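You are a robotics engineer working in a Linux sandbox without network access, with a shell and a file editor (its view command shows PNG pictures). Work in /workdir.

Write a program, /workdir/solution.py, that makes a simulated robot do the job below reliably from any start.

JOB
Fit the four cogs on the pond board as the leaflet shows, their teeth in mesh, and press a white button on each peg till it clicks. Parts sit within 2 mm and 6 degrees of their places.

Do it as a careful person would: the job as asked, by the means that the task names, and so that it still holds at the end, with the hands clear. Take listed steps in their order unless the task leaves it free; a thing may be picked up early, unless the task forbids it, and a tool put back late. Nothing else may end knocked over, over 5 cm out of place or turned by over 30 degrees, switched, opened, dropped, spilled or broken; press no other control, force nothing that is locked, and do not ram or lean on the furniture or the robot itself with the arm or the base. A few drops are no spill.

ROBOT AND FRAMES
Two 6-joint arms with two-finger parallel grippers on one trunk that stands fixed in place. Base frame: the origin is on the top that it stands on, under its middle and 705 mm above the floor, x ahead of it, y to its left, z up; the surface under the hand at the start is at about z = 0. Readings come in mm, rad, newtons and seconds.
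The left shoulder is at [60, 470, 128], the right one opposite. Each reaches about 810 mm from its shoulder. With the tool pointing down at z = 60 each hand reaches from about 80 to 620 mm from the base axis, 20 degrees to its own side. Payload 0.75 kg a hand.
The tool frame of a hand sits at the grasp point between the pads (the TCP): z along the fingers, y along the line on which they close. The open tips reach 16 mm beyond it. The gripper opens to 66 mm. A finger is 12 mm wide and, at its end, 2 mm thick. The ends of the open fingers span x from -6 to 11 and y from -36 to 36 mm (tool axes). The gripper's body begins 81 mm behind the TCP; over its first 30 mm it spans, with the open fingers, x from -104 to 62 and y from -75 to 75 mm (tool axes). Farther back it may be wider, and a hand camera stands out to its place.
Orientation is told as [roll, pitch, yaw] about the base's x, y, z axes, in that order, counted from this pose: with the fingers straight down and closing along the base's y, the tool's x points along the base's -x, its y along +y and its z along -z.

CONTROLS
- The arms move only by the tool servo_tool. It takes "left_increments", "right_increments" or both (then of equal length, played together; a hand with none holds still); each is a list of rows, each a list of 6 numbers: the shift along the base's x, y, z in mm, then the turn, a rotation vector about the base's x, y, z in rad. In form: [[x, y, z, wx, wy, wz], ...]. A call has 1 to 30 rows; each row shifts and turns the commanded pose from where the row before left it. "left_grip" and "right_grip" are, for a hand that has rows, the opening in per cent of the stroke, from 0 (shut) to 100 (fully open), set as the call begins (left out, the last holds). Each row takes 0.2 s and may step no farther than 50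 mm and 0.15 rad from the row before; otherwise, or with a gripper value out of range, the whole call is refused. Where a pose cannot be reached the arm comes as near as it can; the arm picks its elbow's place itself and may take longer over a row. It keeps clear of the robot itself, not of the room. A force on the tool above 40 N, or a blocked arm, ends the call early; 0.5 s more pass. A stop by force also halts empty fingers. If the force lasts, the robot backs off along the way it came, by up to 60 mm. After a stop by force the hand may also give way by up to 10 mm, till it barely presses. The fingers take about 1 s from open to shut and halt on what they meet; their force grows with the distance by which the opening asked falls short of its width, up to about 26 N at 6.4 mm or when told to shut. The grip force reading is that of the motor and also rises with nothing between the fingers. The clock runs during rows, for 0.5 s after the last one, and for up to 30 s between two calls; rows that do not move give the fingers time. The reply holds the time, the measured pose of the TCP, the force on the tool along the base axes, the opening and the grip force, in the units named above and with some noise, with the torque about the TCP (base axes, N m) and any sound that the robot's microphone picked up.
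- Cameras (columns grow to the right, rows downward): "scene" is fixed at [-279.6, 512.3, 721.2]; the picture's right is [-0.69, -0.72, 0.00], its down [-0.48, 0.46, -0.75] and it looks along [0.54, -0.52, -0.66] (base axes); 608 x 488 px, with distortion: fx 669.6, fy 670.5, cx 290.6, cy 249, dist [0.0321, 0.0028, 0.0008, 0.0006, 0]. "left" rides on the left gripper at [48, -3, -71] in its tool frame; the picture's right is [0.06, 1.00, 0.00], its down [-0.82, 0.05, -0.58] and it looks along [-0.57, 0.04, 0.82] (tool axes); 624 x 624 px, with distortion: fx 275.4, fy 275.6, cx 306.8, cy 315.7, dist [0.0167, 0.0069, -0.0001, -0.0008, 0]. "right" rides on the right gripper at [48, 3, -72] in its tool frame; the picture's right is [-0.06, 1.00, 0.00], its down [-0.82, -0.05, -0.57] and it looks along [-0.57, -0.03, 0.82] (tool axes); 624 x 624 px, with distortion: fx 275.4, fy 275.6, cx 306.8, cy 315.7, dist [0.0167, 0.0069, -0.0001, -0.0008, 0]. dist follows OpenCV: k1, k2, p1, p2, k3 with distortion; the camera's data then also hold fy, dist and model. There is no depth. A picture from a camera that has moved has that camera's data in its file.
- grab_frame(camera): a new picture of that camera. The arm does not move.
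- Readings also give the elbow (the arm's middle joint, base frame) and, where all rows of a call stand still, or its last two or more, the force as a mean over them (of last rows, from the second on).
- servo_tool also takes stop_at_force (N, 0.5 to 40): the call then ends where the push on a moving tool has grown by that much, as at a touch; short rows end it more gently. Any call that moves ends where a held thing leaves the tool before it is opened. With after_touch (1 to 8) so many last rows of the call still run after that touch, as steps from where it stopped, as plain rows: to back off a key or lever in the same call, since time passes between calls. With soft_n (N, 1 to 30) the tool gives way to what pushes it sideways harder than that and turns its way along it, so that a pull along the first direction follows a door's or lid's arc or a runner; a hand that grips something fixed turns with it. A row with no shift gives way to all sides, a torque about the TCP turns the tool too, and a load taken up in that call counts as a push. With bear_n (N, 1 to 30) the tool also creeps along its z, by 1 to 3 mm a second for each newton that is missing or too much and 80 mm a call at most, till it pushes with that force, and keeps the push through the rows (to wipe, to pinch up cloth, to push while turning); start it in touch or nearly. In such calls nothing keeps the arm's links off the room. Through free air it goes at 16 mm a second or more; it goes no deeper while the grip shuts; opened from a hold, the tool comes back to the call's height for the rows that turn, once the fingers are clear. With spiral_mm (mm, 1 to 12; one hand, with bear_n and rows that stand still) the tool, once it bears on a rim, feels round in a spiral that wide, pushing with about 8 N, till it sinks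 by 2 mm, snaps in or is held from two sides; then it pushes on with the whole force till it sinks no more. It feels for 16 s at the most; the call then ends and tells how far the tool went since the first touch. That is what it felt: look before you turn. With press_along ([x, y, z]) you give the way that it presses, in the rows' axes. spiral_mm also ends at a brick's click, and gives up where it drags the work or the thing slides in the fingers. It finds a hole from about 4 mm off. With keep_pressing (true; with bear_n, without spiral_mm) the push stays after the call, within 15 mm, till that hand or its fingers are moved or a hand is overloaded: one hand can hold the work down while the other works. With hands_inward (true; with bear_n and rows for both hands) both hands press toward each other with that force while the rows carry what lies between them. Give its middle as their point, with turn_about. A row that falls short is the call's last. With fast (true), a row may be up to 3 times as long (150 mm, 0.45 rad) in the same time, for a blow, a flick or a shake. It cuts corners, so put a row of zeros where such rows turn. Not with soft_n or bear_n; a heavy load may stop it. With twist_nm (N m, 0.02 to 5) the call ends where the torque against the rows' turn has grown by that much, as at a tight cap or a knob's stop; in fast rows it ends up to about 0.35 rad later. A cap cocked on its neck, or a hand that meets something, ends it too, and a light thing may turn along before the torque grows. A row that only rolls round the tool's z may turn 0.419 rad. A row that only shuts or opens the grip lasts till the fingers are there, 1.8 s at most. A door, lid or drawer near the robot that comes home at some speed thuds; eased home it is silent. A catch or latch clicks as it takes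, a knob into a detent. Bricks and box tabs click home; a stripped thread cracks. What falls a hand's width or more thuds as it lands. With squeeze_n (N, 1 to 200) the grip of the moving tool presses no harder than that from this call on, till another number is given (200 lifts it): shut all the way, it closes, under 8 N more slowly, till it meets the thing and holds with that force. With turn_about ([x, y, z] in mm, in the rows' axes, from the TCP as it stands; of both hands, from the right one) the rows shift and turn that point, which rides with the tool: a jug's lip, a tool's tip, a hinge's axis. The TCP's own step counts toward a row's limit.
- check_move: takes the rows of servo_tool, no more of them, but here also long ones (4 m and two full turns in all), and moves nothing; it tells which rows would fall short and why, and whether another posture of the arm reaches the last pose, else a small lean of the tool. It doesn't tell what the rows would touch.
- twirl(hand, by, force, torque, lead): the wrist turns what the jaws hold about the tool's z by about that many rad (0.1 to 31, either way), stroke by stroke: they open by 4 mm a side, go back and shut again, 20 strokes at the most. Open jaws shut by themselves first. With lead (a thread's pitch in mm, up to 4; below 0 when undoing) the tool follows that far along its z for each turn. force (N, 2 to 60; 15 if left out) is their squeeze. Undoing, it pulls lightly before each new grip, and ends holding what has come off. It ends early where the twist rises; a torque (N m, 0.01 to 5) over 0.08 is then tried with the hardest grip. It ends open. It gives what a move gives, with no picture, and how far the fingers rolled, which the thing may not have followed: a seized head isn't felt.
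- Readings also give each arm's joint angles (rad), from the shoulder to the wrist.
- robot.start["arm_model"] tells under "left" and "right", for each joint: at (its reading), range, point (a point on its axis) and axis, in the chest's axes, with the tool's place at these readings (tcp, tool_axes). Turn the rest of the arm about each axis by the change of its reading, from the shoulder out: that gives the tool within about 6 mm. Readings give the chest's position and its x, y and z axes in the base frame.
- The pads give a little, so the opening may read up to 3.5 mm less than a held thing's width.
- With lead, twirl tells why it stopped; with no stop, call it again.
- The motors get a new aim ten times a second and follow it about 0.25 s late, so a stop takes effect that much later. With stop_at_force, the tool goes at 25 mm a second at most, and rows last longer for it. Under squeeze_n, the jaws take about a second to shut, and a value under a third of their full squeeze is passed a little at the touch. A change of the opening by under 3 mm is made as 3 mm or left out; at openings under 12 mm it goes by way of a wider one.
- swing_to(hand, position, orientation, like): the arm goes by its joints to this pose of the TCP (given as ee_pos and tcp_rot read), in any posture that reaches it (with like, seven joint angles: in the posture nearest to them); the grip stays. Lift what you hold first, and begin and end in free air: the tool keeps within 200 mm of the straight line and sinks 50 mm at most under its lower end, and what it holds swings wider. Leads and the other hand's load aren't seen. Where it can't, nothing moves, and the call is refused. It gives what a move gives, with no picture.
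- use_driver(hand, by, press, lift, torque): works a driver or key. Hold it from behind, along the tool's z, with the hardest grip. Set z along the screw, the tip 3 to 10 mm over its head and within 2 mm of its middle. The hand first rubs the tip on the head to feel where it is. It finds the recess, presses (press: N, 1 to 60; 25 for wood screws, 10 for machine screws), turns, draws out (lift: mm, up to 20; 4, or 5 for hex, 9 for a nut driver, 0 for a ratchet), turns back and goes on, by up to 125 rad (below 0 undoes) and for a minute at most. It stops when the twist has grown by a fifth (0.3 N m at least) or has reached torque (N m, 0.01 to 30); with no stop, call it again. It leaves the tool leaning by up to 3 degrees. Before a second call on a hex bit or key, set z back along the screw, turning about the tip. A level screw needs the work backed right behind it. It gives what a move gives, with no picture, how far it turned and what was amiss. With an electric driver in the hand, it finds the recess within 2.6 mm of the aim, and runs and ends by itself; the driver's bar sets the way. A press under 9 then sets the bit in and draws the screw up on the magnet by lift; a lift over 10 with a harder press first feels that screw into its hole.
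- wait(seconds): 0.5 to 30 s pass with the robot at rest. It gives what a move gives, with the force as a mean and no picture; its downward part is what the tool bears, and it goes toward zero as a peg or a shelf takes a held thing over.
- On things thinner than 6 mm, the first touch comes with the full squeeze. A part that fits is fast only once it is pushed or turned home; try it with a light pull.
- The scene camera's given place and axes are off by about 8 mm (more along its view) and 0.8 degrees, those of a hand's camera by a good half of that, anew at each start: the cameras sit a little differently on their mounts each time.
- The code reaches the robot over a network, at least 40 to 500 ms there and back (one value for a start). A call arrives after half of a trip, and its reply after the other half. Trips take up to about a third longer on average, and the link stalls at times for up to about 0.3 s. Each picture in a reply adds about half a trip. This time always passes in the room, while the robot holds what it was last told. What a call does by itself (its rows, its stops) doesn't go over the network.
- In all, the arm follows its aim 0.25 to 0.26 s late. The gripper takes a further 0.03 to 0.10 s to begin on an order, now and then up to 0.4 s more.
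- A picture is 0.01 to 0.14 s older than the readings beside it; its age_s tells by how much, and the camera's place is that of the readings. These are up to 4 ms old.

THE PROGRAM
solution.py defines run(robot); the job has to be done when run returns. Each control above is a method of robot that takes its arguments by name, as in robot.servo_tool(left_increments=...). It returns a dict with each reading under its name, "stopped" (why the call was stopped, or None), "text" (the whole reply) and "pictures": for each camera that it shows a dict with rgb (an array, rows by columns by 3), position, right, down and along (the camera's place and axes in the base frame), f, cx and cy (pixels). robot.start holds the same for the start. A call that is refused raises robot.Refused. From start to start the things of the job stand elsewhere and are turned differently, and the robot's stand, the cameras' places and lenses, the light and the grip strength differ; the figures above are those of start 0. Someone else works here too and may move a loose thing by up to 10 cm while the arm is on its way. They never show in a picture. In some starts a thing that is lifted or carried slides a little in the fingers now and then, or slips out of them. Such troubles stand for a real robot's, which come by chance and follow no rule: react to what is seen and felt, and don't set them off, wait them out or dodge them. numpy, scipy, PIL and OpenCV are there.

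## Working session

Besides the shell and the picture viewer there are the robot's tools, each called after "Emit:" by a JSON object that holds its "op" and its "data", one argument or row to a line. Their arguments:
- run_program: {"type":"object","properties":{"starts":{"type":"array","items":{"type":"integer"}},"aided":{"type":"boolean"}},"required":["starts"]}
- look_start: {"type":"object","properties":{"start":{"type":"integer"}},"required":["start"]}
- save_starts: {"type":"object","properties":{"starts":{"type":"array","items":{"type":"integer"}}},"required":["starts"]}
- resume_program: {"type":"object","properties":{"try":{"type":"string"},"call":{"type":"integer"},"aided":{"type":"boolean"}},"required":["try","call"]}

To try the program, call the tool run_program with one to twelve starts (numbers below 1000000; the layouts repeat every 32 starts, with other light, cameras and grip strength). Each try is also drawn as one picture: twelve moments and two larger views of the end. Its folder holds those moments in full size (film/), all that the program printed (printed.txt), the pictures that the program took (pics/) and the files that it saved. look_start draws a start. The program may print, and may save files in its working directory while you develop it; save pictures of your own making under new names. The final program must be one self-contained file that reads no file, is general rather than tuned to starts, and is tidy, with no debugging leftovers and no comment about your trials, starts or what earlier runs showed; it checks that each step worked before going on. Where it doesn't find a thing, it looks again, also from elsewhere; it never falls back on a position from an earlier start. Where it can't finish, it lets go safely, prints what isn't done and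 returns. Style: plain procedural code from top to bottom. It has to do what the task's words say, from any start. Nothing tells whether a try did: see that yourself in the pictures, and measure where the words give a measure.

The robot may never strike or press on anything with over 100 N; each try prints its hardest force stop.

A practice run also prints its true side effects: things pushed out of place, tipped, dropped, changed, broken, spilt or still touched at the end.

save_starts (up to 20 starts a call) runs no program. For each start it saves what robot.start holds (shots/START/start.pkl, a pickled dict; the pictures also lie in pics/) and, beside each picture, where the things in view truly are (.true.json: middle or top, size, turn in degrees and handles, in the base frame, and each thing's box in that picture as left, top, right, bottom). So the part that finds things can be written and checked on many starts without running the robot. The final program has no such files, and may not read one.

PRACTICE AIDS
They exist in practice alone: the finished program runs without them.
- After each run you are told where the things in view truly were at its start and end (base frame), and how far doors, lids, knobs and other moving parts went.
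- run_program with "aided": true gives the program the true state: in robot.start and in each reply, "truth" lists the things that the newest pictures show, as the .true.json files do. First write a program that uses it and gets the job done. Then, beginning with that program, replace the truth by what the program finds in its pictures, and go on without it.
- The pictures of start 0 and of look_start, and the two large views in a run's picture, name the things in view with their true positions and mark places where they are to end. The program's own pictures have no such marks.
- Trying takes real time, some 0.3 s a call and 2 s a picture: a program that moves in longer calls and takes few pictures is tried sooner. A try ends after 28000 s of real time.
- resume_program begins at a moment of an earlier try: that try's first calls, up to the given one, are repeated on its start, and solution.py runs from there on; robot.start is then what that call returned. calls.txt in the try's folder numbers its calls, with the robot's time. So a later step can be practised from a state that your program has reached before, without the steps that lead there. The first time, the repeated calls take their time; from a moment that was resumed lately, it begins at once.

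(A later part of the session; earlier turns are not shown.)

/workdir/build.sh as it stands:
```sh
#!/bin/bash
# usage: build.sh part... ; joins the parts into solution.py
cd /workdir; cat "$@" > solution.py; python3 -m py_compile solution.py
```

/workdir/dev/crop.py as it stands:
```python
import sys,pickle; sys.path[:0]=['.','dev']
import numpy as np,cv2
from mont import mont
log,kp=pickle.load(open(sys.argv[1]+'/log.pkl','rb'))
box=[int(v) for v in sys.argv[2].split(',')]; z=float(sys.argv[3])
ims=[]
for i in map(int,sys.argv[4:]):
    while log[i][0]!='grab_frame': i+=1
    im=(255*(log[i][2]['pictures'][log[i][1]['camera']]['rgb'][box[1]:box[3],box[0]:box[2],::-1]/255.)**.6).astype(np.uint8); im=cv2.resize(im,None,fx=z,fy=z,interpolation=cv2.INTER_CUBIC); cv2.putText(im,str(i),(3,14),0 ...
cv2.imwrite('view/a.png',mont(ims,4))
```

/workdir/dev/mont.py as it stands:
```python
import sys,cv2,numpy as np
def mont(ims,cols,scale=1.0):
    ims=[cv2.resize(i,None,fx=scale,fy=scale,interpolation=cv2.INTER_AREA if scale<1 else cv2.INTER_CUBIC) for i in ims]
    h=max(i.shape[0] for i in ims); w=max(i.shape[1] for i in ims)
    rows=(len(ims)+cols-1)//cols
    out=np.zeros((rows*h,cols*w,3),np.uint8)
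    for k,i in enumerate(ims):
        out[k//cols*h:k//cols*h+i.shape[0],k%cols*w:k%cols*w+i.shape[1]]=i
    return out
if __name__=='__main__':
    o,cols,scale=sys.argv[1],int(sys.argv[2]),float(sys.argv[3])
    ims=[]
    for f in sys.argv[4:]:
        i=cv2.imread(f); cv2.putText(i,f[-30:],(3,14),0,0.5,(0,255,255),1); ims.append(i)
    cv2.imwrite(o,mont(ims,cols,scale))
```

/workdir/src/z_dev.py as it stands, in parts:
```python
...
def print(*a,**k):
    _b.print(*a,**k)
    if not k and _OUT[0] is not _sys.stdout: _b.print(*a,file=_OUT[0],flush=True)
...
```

```bash
cd /workdir && cat > dev/stat.py <<'E'
import sys,re,glob
import numpy as np
G={}
for run in sorted(sum([glob.glob('runs/%s*'%a) for a in sys.argv[1:]],[])):
    f=run+('/notes.txt' if glob.glob(run+'/notes.txt') else '/printed.txt'); kind=None; prev=''
    for l in open(f):
        w=l.split()
        if len(w)<3: continue
        if w[1]=='=====': kind=w[2]; G.setdefault(('sight',kind),[]).append((float(w[5]),run[5:],w[0]))
        if w[1]=='held': G.setdefault(('held',kind),[]).append((float(w[2]),run[5:],w[0]))
        if w[1]=='seat': G.setdefault(('seat',w[2],'own' if w[2]==kind else 'neighbour'),[]).append((float(w[3]),run[5:],w[0]))
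        if w[1]=='board': G.setdefault(('board',kind),[]).append((float(w[2]),run[5:],w[0]))
        if w[1]=='calib': G.setdefault(('calib',),[]).append((-float(w[6]),run[5:],w[0])); G.setdefault(('fingers',),[]).append((float(w[4]),run[5:],w[0]))
        if w[1]=='parts' and kind==w[2]:
            s=re.findall(r'\((?:np.float64\()?([\d.]+)\)?, \[',l)
            if s: G.setdefault(('near',kind),[]).append((float(s[0]),run[5:],w[0]))
for k in sorted(G,key=str):
    a=sorted(G[k]); print(k,len(a),'median',a[len(a)//2][0],'low',[f'{x} {r[6:]}{i}' for x,r,i in a[:4]])
E
mv dev/stat.py dev/st.py; python3 dev/st.py 014; python3 dev/crop.py runs/014_start2 150,130,470,450 1.0 77 90 96 101 143 113 116 138
```

```text
('board', 'blue') 24 median 432.0 low ['171.0 art8[133]', '217.0 art8[124]', '251.0 art8[122]', '253.0 art30[126]']
('board', 'green') 24 median 273.0 low ['124.0 art30[159]', '151.0 art2[204]', '195.0 art8[165]', '199.0 art25[170]']
('board', 'red') 24 median 344.0 low ['272.0 art8[66]', '278.0 art2[58]', '282.0 art30[64]', '302.0 art25[57]']
('board', 'white') 371 median 317.0 low ['124.0 art16[316]', '125.0 art16[312]', '126.0 art16[304]', '126.0 art16[306]']
('board', 'yellow') 27 median 391.0 low ['172.0 art13[95]', '176.0 art2[101]', '176.0 art25[103]', '186.0 art2[138]']
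('calib',) 13 median -1.39 low ['-6.03 art8[15]', '-4.76 art8[18]', '-3.51 art2[18]', '-2.75 art25[17]']
('fingers',) 13 median 72.0 low ['72.0 art13[17]', '72.0 art13[37]', '72.0 art16[18]', '72.0 art16[38]']
('held', 'blue') 24 median 0.81 low ['0.53 art8[133]', '0.55 art16[115]', '0.59 art2[157]', '0.62 art30[115]']
('held', 'green') 24 median 0.67 low ['0.42 art25[170]', '0.46 art30[159]', '0.47 art16[162]', '0.47 art2[204]']
('held', 'red') 24 median 0.69 low ['0.47 art16[66]', '0.51 art2[65]', '0.51 art30[64]', '0.55 art25[65]']
('held', 'white') 323 median 0.96 low ['0.61 art25[269]', '0.72 art25[198]', '0.72 art30[242]', '0.72 art30[243]']
('held', 'yellow') 28 median 0.82 low ['0.31 art2[101]', '0.35 art2[138]', '0.46 art30[98]', '0.47 art16[95]']
('near', 'blue') 12 median 0.78 low ['0.66 art16[109]', '0.68 art30[110]', '0.69 art2[152]', '0.71 art13[107]']
('near', 'green') 12 median 0.74 low ['0.54 art30[140]', '0.61 art30[137]', '0.65 art16[143]', '0.65 art2[185]']
('near', 'red') 12 median 0.75 low ['0.62 art30[43]', '0.66 art30[46]', '0.67 art25[43]', '0.72 art13[43]']
('near', 'white') 54 median 0.89 low ['0.29 art2[398]', '0.34 art2[418]', '0.53 art2[408]', '0.67 art2[423]']
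('near', 'yellow') 15 median 0.74 low ['0.63 art2[113]', '0.68 art8[77]', '0.71 art2[77]', '0.72 art2[119]']
('seat', 'blue', 'neighbour') 12 median 0.75 low ['0.26 art8[156]', '0.36 art8[158]', '0.54 art30[152]', '0.61 art30[150]']
('seat', 'blue', 'own') 6 median 0.72 low ['0.66 art8[138]', '0.67 art30[131]', '0.7 art25[141]', '0.72 art13[131]']
('seat', 'green', 'own') 6 median 0.68 low ['0.56 art25[175]', '0.58 art30[164]', '0.63 art2[209]', '0.68 art8[170]']
('seat', 'red', 'neighbour') 14 median 0.74 low ['0.64 art16[90]', '0.65 art2[96]', '0.68 art16[88]', '0.68 art2[132]']
('seat', 'red', 'own') 6 median 0.7 low ['0.6 art30[69]', '0.66 art16[71]', '0.67 art25[70]', '0.7 art2[70]']
('seat', 'white', 'own') 48 median 1.0 low ['0.58 art16[278]', '0.71 art13[342]', '0.86 art25[371]', '0.89 art8[285]']
('seat', 'yellow', 'neighbour') 12 median 0.24 low ['0.0 art13[116]', '0.0 art16[119]', '0.0 art2[161]', '0.0 art2[163]']
('seat', 'yellow', 'own') 6 median 0.73 low ['0.49 art2[143]', '0.61 art16[100]', '0.71 art13[100]', '0.73 art8[106]']
('sight', 'blue') 6 median 0.83 low ['0.78 art25[108]', '0.8 art8[106]', '0.81 art30[103]', '0.83 art2[143]']
('sight', 'green') 6 median 0.82 low ['0.76 art13[131]', '0.79 art2[177]', '0.82 art16[135]', '0.82 art25[141]']
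('sight', 'red') 6 median 0.83 low ['0.78 art25[40]', '0.82 art2[41]', '0.83 art13[40]', '0.83 art8[41]']
('sight', 'white') 24 median 0.91 low ['0.46 art2[423]', '0.74 art30[362]', '0.75 art30[289]', '0.8 art2[335]']
('sight', 'yellow') 7 median 0.79 low ['0.63 art2[113]', '0.73 art8[71]', '0.78 art16[71]', '0.79 art2[70]']
```

View /workdir/view/a.png

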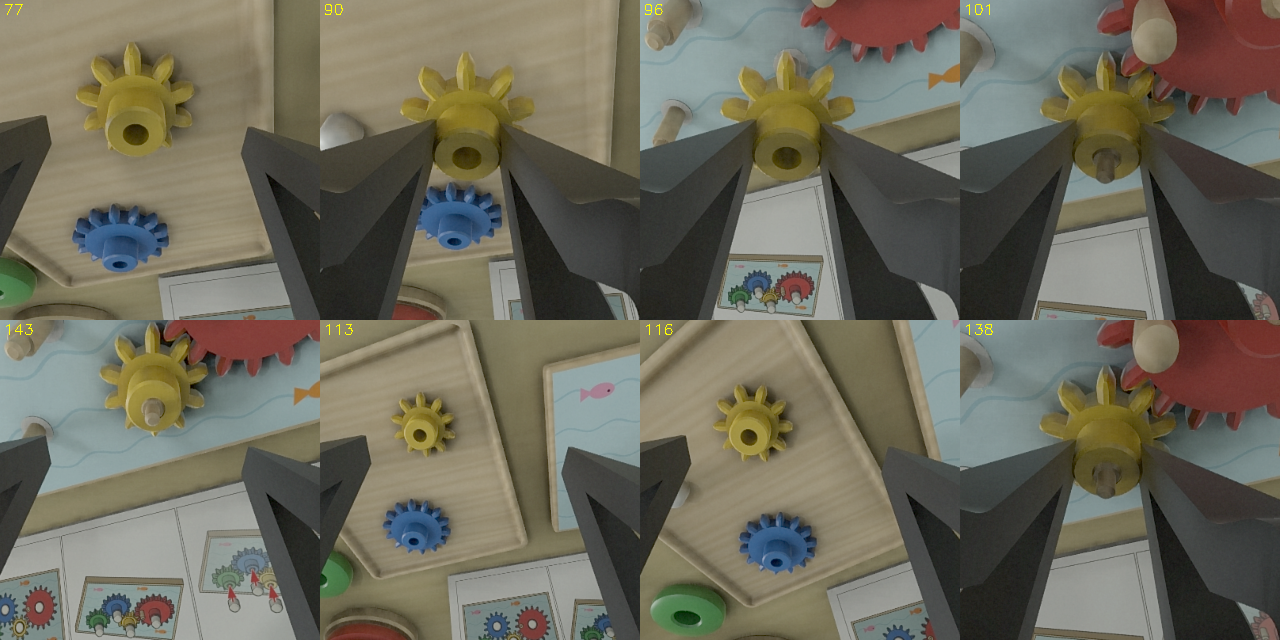

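```bash
cd /workdir; wc -l src/*.py; cat src/d_main.py
```

```text
  252 src/a_geom.py
  254 src/b_board.py
  153 src/c_parts.py
  476 src/d_main.py
   47 src/x_exp1.py
   21 src/x_exp2.py
   27 src/x_exp3.py
   57 src/x_exp4.py
   99 src/x_exp5.py
   52 src/x_exp6.py
   38 src/z_dev.py
 1476 total


# ---------------------------------------------------------------- getting about

TRAVEL = 108.0


class Trouble(Exception):
    """A step did not work; the part is then sought anew."""


def bearing(arm, place):
    x, y = place[:2] - arm.points[1, :2]
    return np.arctan2(y, x)


def distance(arm, place):
    return length(place[:2] - arm.points[1, :2])


def at_height(m, height):
    return raised(m, height - m[2, 3])


def reachable(arm, m):
    return (length(m[:3, 3] - WRIST * m[:3, 2] - arm.points[1]) < REACH and distance(arm, m[:3, 3]) > 140
            and abs(wrap(heading(m) - bearing(arm, m[:3, 3]))) < 2.6)


def within_reach(arm, m):
    """The pose, drawn toward the shoulder as far as needed."""
    inward = spin(bearing(arm, m[:3, 3])) @ [-5, 0, 0]
    while length(m[:3, 3] - WRIST * m[:3, 2] - arm.points[1]) > REACH:
        m = pose(m[:3, :3], m[:3, 3] + inward)
    return m


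def travel(arm, goal, pace=30.0, grip=None):
    """Goes up, across at a safe height and down again. The wrist turns the way that keeps off its stops."""
    start, path = tool(arm), []
    if length(between(start, goal)[:2]) > 12 or length(between(start, goal)[3:]) > 0.3:
        path = [within_reach(arm, at_height(m, max(m[2, 3], TRAVEL))) for m in (start, goal)]
        turns = [wrap(heading(m) - bearing(arm, m[:3, 3])) for m in path]
        if abs(turns[1] - turns[0]) > 1.8:
            middle = (path[0][:3, 3] + path[1][:3, 3]) / 2
            path.insert(1, within_reach(arm, hand_pose(middle, bearing(arm, middle) + np.mean(turns))))
    for m in path + [goal]:
        way = between(tool(arm), m)
        if (m is goal or length(way[:3]) > 8 or length(way[3:]) > 0.1) and move(arm, m, pace, grip)["stopped"]:
            raise Trouble("the move was stopped")


def park(arm):
    travel(arm, hand_pose([260, 0.8 * arm.points[1, 1], 190]))


def take_turn(job, arm):
    """Clears the other arm out of the way."""
    job.arm = arm
    for other in job.arms:
        if other is not arm and abs(tool(other)[1, 3]) < 330:
            park(other)


# ---------------------------------------------------------------- surveying

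def survey(arm, board):
    """Looks at the board from several sides, and calibrates the arm by it."""
    views, boards = [], []
    stands = [(500, 170, 0, 0), (530, 130, -0.8, 0.1), (520, 120, 0.8, -0.1), (470, 115, 0, -0.2),
              (540, 115, 0.3, 0.15), (450, 200, -0.4, 0), (480, 150, 0.5, -0.3), (420, 230, 0, -0.1)]
    for radius, height, yaw, pitch in stands:
        toward = bearing(arm, board[:3, 3])
        place = arm.points[1] + spin(toward) @ [min(radius, distance(arm, board[:3, 3])), 0, 0]
        travel(arm, within_reach(arm, hand_pose([*place[:2], height], yaw + toward / 2, pitch)), grip=STROKE)
        view = look(arm)
        m, agreeing = find_board(view)
        note('survey', agreeing, m[:3, 3], np.degrees(heading(m)))  #DEV
        if agreeing > 350 and m[2, 2] > 0.98:
            board = m
            views.append(view)
            boards.append(m)
            points = apply(np.eye(4), BOARD_PRINT[0] * 0.9)
            pixels = project(view, m, points + [0, 5, 0])
            colours = sample(view.rgb, pixels[in_picture(view, pixels)][None])[0]
            arm.gains = arm.gains * balance(colours[is_pond(colours)], POND_TINT)
        if len(views) >= 5:
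            if calibrate(arm, views, boards):
                return [hand_view(arm, view.picture) for view in views]
            del views[0], boards[0]
    raise Trouble("the board was not seen well enough")


def on_peg(arm, peg, height, angle=0.0):
    """The pose of a part on a peg, with its foot this high above the board."""
    return arm.board @ pose(spin(angle), [*PEGS[peg], height])


def loose_parts(arm, view, kind, done, least):
    results = find_parts(view, kind)
    note('parts', kind, [(round(s, 2), m[:3, 3].round(1).tolist()) for s, m in results if s > 0.2])  #DEV
    pegs = [project(view, on_peg(arm, peg, 0), np.array([[0, 0, z] for z in range(0, 45, 4)])) for peg in PEGS]
    if kind == "white":
        results = [(score, m) for score, m in results
                   if np.linalg.norm(np.vstack(pegs) - project(view, m, [0, 0, 9]), axis=1).min()
                   > 2500 / length(m[:3, 3] - view.camera[:3, 3])]
    return [(score, m) for score, m in results if score > least]


def note_sightings(job, arm, view):
    for kind in SHAPES:
        if kind not in job.done:
            for score, m in loose_parts(arm, view, kind, job.done, 0.35 if kind == "white" else 0.45):
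                known = [s for s in job.sightings if s.kind == kind and length(s.place - m[:3, 3]) < 30]
                if all(s.score < score for s in known):
                    job.sightings = [s for s in job.sightings if not any(s is k for k in known)]
                    job.sightings.append(SimpleNamespace(kind=kind, score=score, place=m[:3, 3]))


def search(job, kind):
    """Looks over the top from one stand after another, till a part of this kind shows."""
    for x, y, yaw in ((330, 300, 0), (330, 140, -0.5), (230, 140, -1.4), (330, 440, 0), (250, 300, 1.0)):
        for arm in job.arms:
            side = np.sign(arm.points[1, 1])
            take_turn(job, arm)
            travel(arm, within_reach(arm, hand_pose([x, side * y, 190], side * yaw)), grip=STROKE)
            note_sightings(job, arm, look(arm))
            if any(s.kind == kind for s in job.sightings):
                return


# ---------------------------------------------------------------- picking up

def meshing_angle(job, arm, kind, view=None):
    """How a cog has to be turned on the board for its teeth to fall between those of the cog before it."""
    if kind in ("red", "white"):
        return 0.0
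    before = list(PEGS)[list(PEGS).index(kind) - 1]
    if view is not None:
        m, share = seat_of(job, arm, view, before, before)
        if share > 0.3:
            job.angles[before] = heading(m)
    x, y = PEGS[kind] - PEGS[before]
    toward = np.arctan2(y, x)
    return toward + np.pi + (TEETH[before] * (toward - job.angles[before]) - np.pi) / TEETH[kind]


def grasp_at(part, kind, yaw, pitch):
    """The tool's pose for taking a part by its hub or side, with the fingers' ends just clear of what is below."""
    height = (8.0 if kind == "white" else 16.5) + 4 * abs(np.sin(pitch))
    return part @ hand_pose([0, 0, height], yaw - heading(part), pitch) @ pose(place=[-3, 0, -11])


def plan_grasp(arm, kind, part, target):
    """The yaw and pitch of a grasp that the arm can both take and bring to the peg, leaning no more than needed."""
    toward = bearing(arm, target[:3, 3])
    period = 2 * np.pi if kind == "red" else 2 * np.pi / TEETH.get(kind, 360)
    options = []
    for pitch in np.radians([0, -6, -12, -18, -24, -30, -36]):
        for yaw in np.radians(np.arange(-150, 151, 10)):
            for aim in (toward / 2, toward):
                last = aim + wrap(yaw + heading(target) - heading(part) - aim, period)
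                ends = grasp_at(part, kind, yaw, pitch), grasp_at(target, kind, last, pitch)
                if kind == "red" and abs(np.sin(yaw - heading(part))) > 0.8:
                    continue
                if all(reachable(arm, at_height(m, TRAVEL)) for m in ends):
                    options.append((-12 * pitch + (last - toward / 2) ** 2 + 0.5 * yaw ** 2, yaw, pitch, last))
    if not options:
        raise Trouble("the part is out of reach")
    return min(options)[1:]


def choose(job, place, pegs):
    """The arm and the peg that suit a part at this place."""
    def cost(choice):
        arm, peg = choice
        to_peg = distance(arm, on_peg(arm, peg, 0)[:3, 3])
        return max(distance(arm, place), to_peg) + 0.1 * to_peg
    return min(((arm, peg) for arm in job.arms for peg in pegs), key=cost)


def nearest_part(job, arm, kind, place):
    view = look(arm)
    results = loose_parts(arm, view, kind, job.done, 0.45)
    if not results:
        raise Trouble("the part is not where it was seen")
    return min((m for _, m in results), key=lambda m: length(m[:2, 3] - place[:2]))


def pick(job, arm, kind, peg, place):
    """Takes the part that was seen at this place. Gives its pose in the tool's frame and the yaw for the peg."""
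    opening = 34 if kind == "white" else 38
    travel(arm, within_reach(arm, hand_pose([place[0] + 10, place[1], TRAVEL], bearing(arm, place) / 2)), grip=STROKE)
    part = nearest_part(job, arm, kind, place)
    for _ in range(4):
        yaw, pitch, last = plan_grasp(arm, kind, part, on_peg(arm, peg, 0, meshing_angle(job, arm, kind)))
        note('plan', np.degrees([yaw, pitch, last]))  #DEV
        travel(arm, raised(grasp_at(part, kind, yaw, pitch), 30), grip=STROKE)
        before, part = part, nearest_part(job, arm, kind, part[:3, 3])
        if length(between(before, part)[:2]) < 8:
            break
    else:
        raise Trouble("the part does not stay put")
    part = pose(spin(heading(part)), part[:3, 3])
    grasp = grasp_at(part, kind, yaw, pitch)
    settle(arm, raised(grasp, 22), 1.5, 3, grip=opening)
    if settle(arm, grasp, 1.3, 1.0, pace=8)["stopped"]:
        raise Trouble("the fingers met something")
    held = inverse(tool(arm)) @ part
    note('at grasp', between(grasp, tool(arm))[:3], held[:3, 3])  #DEV
    set_grip(arm, 0, 4)
    note('width', arm.width)  #DEV
    if abs(arm.width - (17 if kind == "white" else 20.6)) > 2.5:
        raise Trouble("the fingers did not close on the part")
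    held[1, 3], arm.taken_at = 0, tool(arm)
    if move(arm, raised(tool(arm), 25), 8)["stopped"]:
        raise Trouble("the lift was stopped")
    return see_held(look(arm), kind, held), last


def see_held(view, kind, held):
    """Where the part sits in the fingers."""
    if kind == "white":
        m, share = fit_part(view, kind, view.tool @ held, (6, 4, 2, 2), (9, 9, 9, 0.003, 0.003, 0.003))
    else:
        m, share = fit_part(view, kind, view.tool @ held, (8, 6, 4, 2, 2), (5, 5, 5, 0.1, 0.1, 0.3))
    m = inverse(view.tool) @ m
    note('held', share, m[:3, 3], between(held, m) * [1, 1, 1, 57, 57, 57])  #DEV
    if share < 0.35:
        raise Trouble("the part is not seen in the fingers")
    return m


# ---------------------------------------------------------------- putting on

def look_at_board(job, arm):
    """Takes a picture and follows the board in it. A large shift is passed on to the other arm."""
    view, before = look(arm), arm.board
    if not track_board(arm, view):
        raise Trouble("the board is not in sight")
    if length(between(before, arm.board)[:2]) > 12:
        for other in job.arms:
            if other is not arm:
                other.board = at_height(arm.board, BOARD_TOP)
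    return view


def seat_of(job, arm, view, kind, peg):
    """The pose, in the board's frame, of a part that should sit on this peg, and the share of it borne out."""
    if kind == "white":
        guesses, spread = [on_peg(arm, peg, BUTTON_SEAT)], (1, 1, 5, 0.01, 0.01, 0.01)
    else:
        guesses = [on_peg(arm, peg, WASHER, job.angles[kind] + k * np.pi / 2 / TEETH[kind]) for k in (0, -1, 1, 2)]
        spread = (1, 1, 2, 0.02, 0.02, 1)
    m, share = max((fit_part(view, kind, m, (4, 3, 2, 2), spread) for m in guesses), key=lambda result: result[1])
    m = inverse(arm.board) @ m
    note('seat', kind, share, m[:3, 3] - [*PEGS[peg], 0], np.degrees(m[:2, 2]), np.degrees(heading(m)))  #DEV
    return m, share


def is_on_peg(job, arm, view, kind, peg):
    m, share = seat_of(job, arm, view, kind, peg)
    if share < 0.4 or length(m[:2, 3] - PEGS[peg]) > 2.5 or m[2, 3] > (BUTTON_SEAT if kind == "white" else WASHER) + 3:
        return False
    job.angles[kind] = heading(m)
    return True


def line_up(job, arm, kind, peg, held, yaw, height):
    """Brings the held part this high above the board over its peg, till a look shows that it is there.

    Gives the part's pose if its foot stood on the board, and its pose in the tool's frame."""
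    period = 2 * np.pi if kind == "red" else 2 * np.pi / TEETH.get(kind, 3600)
    view = None
    for _ in range(5):
        angle = meshing_angle(job, arm, kind, view)
        angle += period * np.round(wrap(yaw - heading(on_peg(arm, peg, 0, angle) @ inverse(held))) / period)
        job.angles[kind], seat = angle, on_peg(arm, peg, 0, angle)
        goal = raised(seat, height) @ inverse(held)
        if view is not None and length(between(tool(arm), goal)[:2]) < 7:
            return seat, held
        if not reachable(arm, goal):
            break
        travel(arm, goal, pace=20 if view is not None or height > PEG_TOP + 10 else 6)
        view = look_at_board(job, arm)
        held = see_held(view, kind, held)
    raise Trouble("it cannot be brought over its peg")


def lower(arm, seat, held, height, jiggle=(0, 0, 0)):
    """Lowers the held part's foot to this height above the board. Gives the height that it got to."""
    goal = raised(seat, height) @ pose(spin(jiggle[2]), [*jiggle[:2], 0]) @ inverse(held)
    if move(arm, goal, 4, touching=True)["stopped"]:
        raise Trouble("it was stopped on its way down")
    miss = between(goal, tool(arm))  #DEV
    note('lag', height, miss[:3], np.degrees(miss[3:]), arm.reply[arm.name + '_ft_force'])  #DEV
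    return (tool(arm) @ held)[2, 3] - seat[2, 3]


def put_cog(job, arm, kind, seat, held):
    """Lowers a cog past the peg's tip, its shoulder and the other cog's teeth, and jiggles it where it catches."""
    settle(arm, raised(seat, PEG_TOP + 3) @ inverse(held), 0.9, 2)
    jiggles = [(0, 0, 0), (0, 0, 0), (1.5, 0, 0.07), (-1.5, 0, -0.07), (0, 1.5, 0.14), (0, -1.5, -0.14)]
    for height, past in ((PEG_TOP - 8, PEG_TOP - 3.5), (PEG_SHOULDER - 11, PEG_SHOULDER - 4), (WASHER - 2, WASHER + 4)):
        if not any(lower(arm, seat, held, height, jiggle) < past for jiggle in jiggles):
            return False
    view = look_at_board(job, arm)
    gap = (view.tool @ see_held(view, kind, held))[:3, 3] - on_peg(arm, kind, WASHER)[:3, 3]
    note('cog gap', gap)  #DEV
    return length(gap[:2]) < 3 and gap[2] < 4


def put_button(job, arm, peg, held):
    """Steers a button over the peg's tip by the camera, with a push too light to tip it in the fingers."""
    foot, behind, waits = held[:3, 3], 0.0, 0
    for _ in range(24):
        view = look_at_board(job, arm)
        held = see_held(view, "white", held)
        tip = on_peg(arm, peg, PEG_TOP)[:3, 3]
        if apply(view.tool, foot)[2] > tip[2] + 2:
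            foot = held[:3, 3]
        gap = apply(view.tool, held[:3, 3]) - tip
        off, height = length(gap[:2]), max(gap[2], apply(view.tool, foot)[2] - tip[2])
        note('gap', spin(-heading(view.tool)) @ gap, height, 'behind', behind, tr(arm, tip))  #DEV
        waits += behind > 2
        if off > 8 or waits > 4:
            break
        if arm.clicked or (height < -4 and off < 2) or (behind > 2 and height < -1.2 and off < 1):
            return True
        sink = 0 if behind > 2 or (off > 0.6 and -1.5 < height < 3.5) else float(np.clip(height - 2, 1.2, 3))
        before = apply(tool(arm), foot)[2]
        creep(arm, foot, np.r_[-gap[:2] * (off > 0.3), -sink])
        behind = max(behind + sink + apply(tool(arm), foot)[2] - before, 0) if height < 1.5 else 0
    return False


def release(arm):
    """Takes the push off, opens the fingers and lifts them clear."""
    relax(arm)
    set_grip(arm, 34)
    arm.taken_at = None
    move(arm, raised(tool(arm), 35), 12)
    set_grip(arm, STROKE)


def fit_part_on_peg(job, kind, pegs):
    """Takes a part of this kind and puts it on one of these pegs. Gives the peg."""
    if not any(s.kind == kind for s in job.sightings):
        search(job, kind)
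    sightings = [s for s in job.sightings if s.kind == kind]
    if not sightings:
        raise Trouble("it was not found")
    sighting = max(sightings, key=lambda s: s.score)
    job.sightings = [s for s in job.sightings if s is not sighting]
    arm, peg = choose(job, sighting.place, pegs)
    note('=====', kind, arm.name, peg, sighting.score, sighting.place)  #DEV
    take_turn(job, arm)
    arm.clicked = False
    held, yaw = pick(job, arm, kind, peg, sighting.place)
    seat, held = line_up(job, arm, kind, peg, held, yaw, PEG_TOP + 22)
    for _ in range(3 if kind == "white" else 5):
        seat, held = line_up(job, arm, kind, peg, held, yaw, PEG_TOP + 6)
        if put_button(job, arm, peg, held) if kind == "white" else put_cog(job, arm, kind, seat, held):
            break
        note('RETRY')  #DEV
        relax(arm)
        move(arm, at_height(tool(arm) @ held, BOARD_TOP + PEG_TOP + 12) @ inverse(held), 6)
    else:
        raise Trouble("it does not go onto its peg")
    release(arm)
    for _ in range(2):
        if is_on_peg(job, arm, look_at_board(job, arm), kind, peg):
            return peg
        travel(arm, within_reach(arm, raised(tool(arm), 25)))
    raise Trouble("it does not sit on its peg")


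# ---------------------------------------------------------------- pressing

def press(job, arm, peg, slant):
    """Presses on a button's top with the shut fingers' ends till it clicks.

    It clicks only while it stands straight, so the fingers keep their place, and rock it if that is not enough."""
    tips = np.array([min(5 + 14 * length(slant[:2, 2]), 9.5), 0, FINGER_END])
    for _ in range(4):
        top = on_peg(arm, peg, BUTTON_TOP)[:3, 3]
        travel(arm, pose(slant, top + [0, 0, 16] - slant @ tips), grip=0)
        set_grip(arm, 0)
        move(arm, pose(slant, top + [0, 0, 6] - slant @ tips), 5)
        look_at_board(job, arm)
        top, behind = on_peg(arm, peg, BUTTON_TOP)[:3, 3], 0.0
        if length((apply(tool(arm), tips) - top)[:2]) < 7:
            break
    else:
        return
    for _ in range(20):
        gap = apply(tool(arm), tips) - top
        note('near', spin(-heading(tool(arm))) @ gap, 'behind', behind)  #DEV
        if behind > 2 or arm.clicked or gap[2] < -4:
            break
        sink = 0 if length(gap[:2]) > 0.6 and 1 < gap[2] < 3.5 else float(np.clip(gap[2] - 2, 1.2, 3))
        creep(arm, tips, np.r_[-gap[:2] * (gap[2] > 1), -sink])
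        behind = max(behind + sink + apply(tool(arm), tips)[2] - top[2] - gap[2], 0) if gap[2] < 1.5 else 0
    touch = apply(tool(arm), tips)
    rocking = [radius * spin(angle)[:, 0] for radius in (0.8, 1.5) for angle in np.arange(6) * np.pi / 3]
    for push, aside in [(3.0, np.zeros(3))] * 6 + [(0.8, aside) for aside in rocking]:
        gap = apply(tool(arm), tips) - touch
        note('press', push, spin(-heading(tool(arm))) @ gap, arm.reply[arm.name + '_ft_force'])  #DEV
        if arm.clicked or length(gap) > 3.5 or creep(arm, tips, (aside - gap) * [1, 1, 0], push)["stopped"]:
            break
    relax(arm)
    move(arm, raised(tool(arm), 25), 12)
    set_grip(arm, STROKE)


def click_home(job, peg):
    """Presses the button on this peg till it has clicked. Tells whether it is still on the peg."""
    arm = job.arm
    slant = tool(arm)[:3, :3]
    for _ in range(6):
        if not arm.clicked:
            press(job, arm, peg, slant)
        if not is_on_peg(job, arm, look_at_board(job, arm), "white", peg) and not arm.clicked:
            raise Trouble("it is no longer on its peg")
        note('PRESSED', arm.clicked)  #DEV
        if arm.clicked:
            return
    raise Trouble("it does not click")


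# ---------------------------------------------------------------- the job

def let_go(job):
    """Puts back what the hand still holds, lifts the open hand clear, and notes what it sees from there."""
    arm = job.arm
    if arm.taken_at is not None and arm.width > 10:
        travel(arm, raised(arm.taken_at, 25))
        move(arm, raised(arm.taken_at, 1), 8)
    if arm.width < STROKE - 5:
        release(arm)
    travel(arm, within_reach(arm, hand_pose([*tool(arm)[:2, 3], 150], heading(tool(arm)))))
    note_sightings(job, arm, look(arm))


def persist(job, kind, pegs):
    for _ in range(6):
        try:
            peg = fit_part_on_peg(job, kind, pegs)
            if kind == "white":
                click_home(job, peg)
            return peg
        except Trouble as trouble:
            print(f"The {kind} part: {trouble}.")
            let_go(job)
    raise Trouble(f"the {kind} part could not be fitted")


def run(robot):
    job = SimpleNamespace(arms=[make_arm(robot, "left"), make_arm(robot, "right")], sightings=[], done=[], angles={})
    picture = robot.start["pictures"]["scene"]
    board, _ = find_board(make_view(picture, camera_pose(picture), first_gains(picture)))
    for arm in job.arms[::-1]:
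        take_turn(job, arm)
        for view in survey(arm, board):
            note_sightings(job, arm, view)
        board = arm.board
        travel(arm, hand_pose([320, 0.5 * arm.points[1, 1], 170]))
        note_sightings(job, arm, look(arm))
    note([(s.kind, round(s.score, 2), s.place.round().tolist()) for s in job.sightings])  #DEV
    for kind in PEGS:
        persist(job, kind, [kind])
        job.done.append(kind)
    pegs = list(PEGS)
    while pegs:
        pegs.remove(persist(job, "white", pegs))
    park(job.arm)
```

```bash
cd /workdir; cat src/a_geom.py; cat src/z_dev.py; cat mk.sh
```

```text
from types import SimpleNamespace

import cv2
import numpy as np
from scipy.ndimage import gaussian_filter1d
from scipy.spatial.transform import Rotation

# Lengths are in mm, angles in rad. A pose is a 4 x 4 matrix.

# The toy. The board's frame lies in the middle of the pond, x toward the pink fish's end.
BOARD_TOP = 18.0
POND = np.array([101.0, 68.27])
FISH = np.array([[-80.3, 51.54], [-28.13, -57.3], [68.56, -50.56]])
PEGS = {"red": np.array([-54.27, -8.21]), "yellow": np.array([-5.9, 22.0]),
        "blue": np.array([26.86, -14.41]), "green": np.array([60.93, 26.16])}
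PEG_TOP, PEG_SHOULDER, WASHER = 34.0, 25.5, 1.0
BUTTON_SEAT, BUTTON_TOP = 27.0, 45.7  # of a button that sits loose on its peg
TEETH = {"red": 18, "yellow": 10, "blue": 14, "green": 12}
CRANK = 26.0
WOOD_TINT, POND_TINT = (0.12, -0.3), (-0.17, 0.06)

# The robot.
JOINTS = [0, 1, 3, 4, 5, 6]
WRIST, REACH = 200.0, 594.0  # from the tool's point to the wrist, and from there to the shoulder at most
STIFFNESS = np.array([43, 265, 227, 10, 37, 10]) * 1000.0  # of the joints, in N mm for each rad
STROKE = 66.0
FINGER_END = 15.6
FINGER_SHAPE = np.array([[10.1, 0, 15.6], [-0.4, 0, 15.6], [21, 31, -45], [-21, 2, -45]])
DOWN = np.diag([-1.0, 1.0, -1.0])


# ---------------------------------------------------------------- poses

def pose(rotation=np.eye(3), place=(0, 0, 0)):
    m = np.eye(4)
    m[:3, :3], m[:3, 3] = rotation, place
    return m


def turn(vector):
    return Rotation.from_rotvec(vector).as_matrix()


def spin(angle):
    return turn([0, 0, angle])


def twist(six):
    return pose(turn(six[3:]), six[:3])


def inverse(m):
    return pose(m[:3, :3].T, -m[:3, :3].T @ m[:3, 3])


def apply(m, points):
    return np.asarray(points, float) @ m[:3, :3].T + m[:3, 3]


def between(a, b):
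    """The shift and the turn, in base axes, that take pose a to pose b."""
    return np.r_[b[:3, 3] - a[:3, 3], Rotation.from_matrix(b[:3, :3] @ a[:3, :3].T).as_rotvec()]


def moved(m, six):
    return pose(turn(six[3:]) @ m[:3, :3], m[:3, 3] + six[:3])


def raised(m, height):
    return pose(m[:3, :3], m[:3, 3] + [0, 0, height])


def hand_pose(place, yaw=0.0, pitch=0.0):
    return pose(spin(yaw) @ turn([0, pitch, 0]) @ DOWN, place)


def heading(m):
    """The yaw of a flat thing or of a hand, both told by their y axis."""
    return np.arctan2(-m[0, 1], m[1, 1])


def wrap(angle, period=2 * np.pi):
    return (angle + period / 2) % period - period / 2


def length(vector):
    return float(np.linalg.norm(vector))


def least_squares(residuals, x, rounds=4):
    for _ in range(rounds):
        r = residuals(x)
        slope = np.stack([(residuals(x + 1e-5 * e) - r) / 1e-5 for e in np.eye(len(x))], 1)
        x = x - np.linalg.lstsq(slope, r, rcond=None)[0]
    return x


# ---------------------------------------------------------------- the arm's kinematics

def kinematics(arm, q):
    """The tool's pose and the Jacobian at the joint angles q."""
    m, axes, points = np.eye(4), [], []
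    for axis, point, r in zip(arm.axes, arm.points, turn(arm.axes * (q - arm.q_model)[:, None])):
        axes.append(m[:3, :3] @ axis)
        points.append(apply(m, point))
        m = m @ pose(r, point - r @ point)
    m = m @ arm.tool_model
    return m, np.r_[np.cross(axes, m[:3, 3] - np.array(points)).T, np.array(axes).T]


def tool_at(arm, q):
    return kinematics(arm, q)[0]


def joints_for(arm, goal, q):
    for _ in range(25):
        m, jacobian = kinematics(arm, q)
        change = np.linalg.lstsq(jacobian, between(m, goal), rcond=None)[0]
        q = np.clip(q + change * min(1, 0.25 / (np.abs(change).max() + 1e-9)), *arm.limits)
        if np.abs(change).max() < 1e-5:
            break
    return q


def tool(arm):
    """Where the tool truly is, as well as the calibration knows."""
    return tool_at(arm, arm.q + arm.offsets)


def camera_pose(picture):
    axes = np.c_[picture["right"], picture["down"], picture["along"]]
    return pose(Rotation.from_matrix(axes).as_matrix(), picture["position"])


def make_arm(robot, name):
    start = robot.start
    model = start["arm_model"][name]
    chest = pose(Rotation.from_matrix(np.array(start["chest axes"]).T).as_matrix(), start["chest position"])
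    axes = np.array(model["axis"])[JOINTS] @ chest[:3, :3].T
    arm = SimpleNamespace(
        robot=robot, name=name, axes=axes / np.linalg.norm(axes, axis=1)[:, None],
        points=apply(chest, np.array(model["point"])[JOINTS]), q_model=np.array(model["at"])[JOINTS],
        tool_model=chest @ pose(Rotation.from_matrix(np.array(model["tool_axes"]).T).as_matrix(), model["tcp"]),
        limits=np.array(model["range"])[JOINTS].T, q=np.array(start[name + "_joint angles"])[JOINTS],
        lead=np.zeros(6), going=np.zeros(6), offsets=np.zeros(6), width=start[name + "_gripper_width"], reply=start, board=None,
        taken_at=None, clicked=False)
    arm.limits[0, 2] = 0.3  # keeps the elbow short of straight
    arm.mount_told = inverse(arm.tool_model) @ camera_pose(start["pictures"][name])
    arm.mount, arm.gains = arm.mount_told, first_gains(start["pictures"][name])
    return arm


# ---------------------------------------------------------------- moving

def play(arm, q):
    """How far each joint's aim has to lead it before it moves. The load of the outstretched arm adds to it."""
    radius = length(tool_at(arm, q)[:2, 3] - arm.points[1, :2])
    return np.array([2.0, 7 + 0.025 * radius, 4.5 + 0.007 * radius, 2.5, 2.5, 2.5]) / 1000


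def listen(arm, reply):
    arm.clicked |= "snap" in str(reply.get("heard"))


def send(arm, rows, grip=None, **options):
    options[arm.name + "_increments"] = [[float(v) for v in row] for row in rows]
    if grip is not None:
        options[arm.name + "_grip"] = float(np.clip(100 * grip / STROKE, 0, 100))
    arm.reply = reply = arm.robot.servo_tool(**options)
    read = pose(Rotation.from_euler("xyz", reply[arm.name + "_tcp_rot"]).as_matrix() @ DOWN,
                reply[arm.name + "_ee_pos"])
    arm.q = joints_for(arm, read, np.array(reply[arm.name + "_joint angles"])[JOINTS])
    arm.width = reply[arm.name + "_gripper_width"]
    listen(arm, reply)
    return reply


def move(arm, goal, pace=25.0, grip=None, touching=False, **options):
    """One straight move. Each joint's aim leads it by its play, so that friction holds none back.

    What a free move falls short by is put down to sag, and the next one makes up for it. What a touching
    move falls short by is not, so that the push does not build up."""
    start = tool(arm)
    way = between(start, goal)
    count = int(np.ceil(max(length(way[:3]) / pace, length(way[3:]) / 0.1, 1)))
    shares = np.r_[np.arange(1, count) / count, 1 - 0.25 / count, 1] if count > 2 else np.arange(1, count + 1) / count
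    q = first = arm.q
    lead, path = arm.lead, q + arm.offsets
    aim, rows = tool_at(arm, q + lead), []
    for share in shares:
        path = joints_for(arm, moved(start, way * share), path)
        change = path - arm.offsets - q
        going = np.abs(change) > 0.0004
        q, lead = np.where(going, q + change, q), np.where(going, np.sign(change) * play(arm, q), lead)
        step = between(aim, tool_at(arm, q + lead))
        parts = int(np.ceil(max(length(step[:3]) / 48, length(step[3:]) / 0.14, 1)))
        rows += [step / parts] * parts
        aim = tool_at(arm, q + lead)
    rows.append(np.zeros(6))
    for k in range(0, len(rows), 30):
        reply = send(arm, rows[k:k + 30], grip, **options)
        if reply["stopped"]:
            break
    arm.lead, arm.going = q + lead - arm.q, np.sign(lead)
    if reply["stopped"]:
        arm.lead = np.zeros(6)
    elif not touching:
        arm.lead = np.where((arm.q - first) * np.sign(lead) > 0.003, lead,
                            np.clip(arm.lead, -play(arm, q), play(arm, q)))
    return reply


def settle(arm, goal, within=0.7, height_within=1.2, tries=5, **options):
    """Moves, and corrects till the readings agree with the goal."""
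    for _ in range(tries):
        reply = move(arm, goal, **options)
        miss = between(tool(arm), goal)
        if reply["stopped"] or (length(miss[:2]) < within and abs(miss[2]) < height_within
                                and length(miss[3:]) < 0.01 * within):
            break
    return reply


def creep(arm, point, way, push=0.0):
    """Shifts a point of the tool a little, and adds to its downward push, in N.

    The shift is made by the waist, the shoulder and the wrist's pitch alone, so that fewer joints stick and slip.
    The push is shared out among the joints so that it does not drive the point sideways."""
    m, jacobian = kinematics(arm, arm.q + arm.offsets)
    slopes = jacobian[:3] + np.cross(jacobian[3:].T, m[:3, :3] @ point).T
    change = np.zeros(6)
    change[[0, 1, 4]] = np.linalg.solve(slopes[:, [0, 1, 4]], way)
    change[np.abs(change) * np.linalg.norm(slopes, axis=0) < 0.15] = 0
    change[1] *= way[2] != 0
    going = np.where(change == 0, arm.going, np.sign(change))
    change += 0.8 * (going - arm.going) * play(arm, arm.q) - push * slopes[2] / STIFFNESS
    aim = arm.q + arm.lead
    reply = send(arm, [between(tool_at(arm, aim), tool_at(arm, aim + change)), np.zeros(6)])
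    arm.lead, arm.going = aim + change - arm.q, going
    if reply["stopped"]:
        arm.lead = np.zeros(6)
    return reply


def relax(arm):
    """Brings the joints' aims back to where the joints are, which takes any push off."""
    send(arm, [between(tool_at(arm, arm.q + arm.lead), tool_at(arm, arm.q)) / 3] * 3)
    arm.lead, arm.going = np.zeros(6), np.zeros(6)


def set_grip(arm, opening, rows=3, **options):
    return send(arm, [np.zeros(6)] * rows, opening, **options)


import pickle as _pk
import sys as _sys,builtins as _b
_REC=[None]; _OUT=[_sys.stdout]
def print(*a,**k):
    _b.print(*a,**k)
    if not k and _OUT[0] is not _sys.stdout: _b.print(*a,file=_OUT[0],flush=True)
np.set_printoptions(linewidth=220,suppress=True,precision=2)
def note(*a):
    r=_REC[0]
    print(f"[{len(r.log)-1 if r else ''}]",*[round(float(x),2) if isinstance(x,(float,np.floating)) else x for x in a],file=_OUT[0],flush=True)
class _Rec:
    def __init__(s,robot):
        s._r=robot; s.start=robot.start; s.Refused=robot.Refused; s.log=[('start',{},robot.start)]; s.keep=[]
    def __getattr__(s,name):
        f=getattr(s._r,name)
        def g(**kw):
            r=f(**kw); s.log.append((name,kw,r))
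            if r.get('stopped'): note('STOPPED',r['stopped'])
            for l in r['text'].split('\n'):
                if not l.startswith(('t:','left','right','chest','taken','stops so far')): note('TEXT',l)
            return r
        return g
def tr(arm,place):
    r=_REC[0].log[-1][2]
    bs=[t for t in r.get('truth',[]) if 'button' in t['name']]
    if not bs: return ''
    t=min(bs,key=lambda t:np.linalg.norm(np.array(t['centre'])-place))
    return f"T z{t['centre'][2]:.0f} t{t['tilt']}"
def keep(*a):
    if _REC[0]: _REC[0].keep.append((len(_REC[0].log)-1,)+a)
def seen(arm,view): keep('view',arm.name,{k:v for k,v in vars(arm).items() if k not in('robot','reply')})
_run=run
def run(robot):
    _REC[0]=r=_Rec(robot); _OUT[0]=open('notes.txt','w')
    try: _run(r)
    finally: _pk.dump((r.log,r.keep),open('log.pkl','wb'))
#!/bin/bash
cd /workdir; ./build.sh src/a_geom.py src/b_board.py src/c_parts.py src/d_main.py "$@" src/z_dev.py
```

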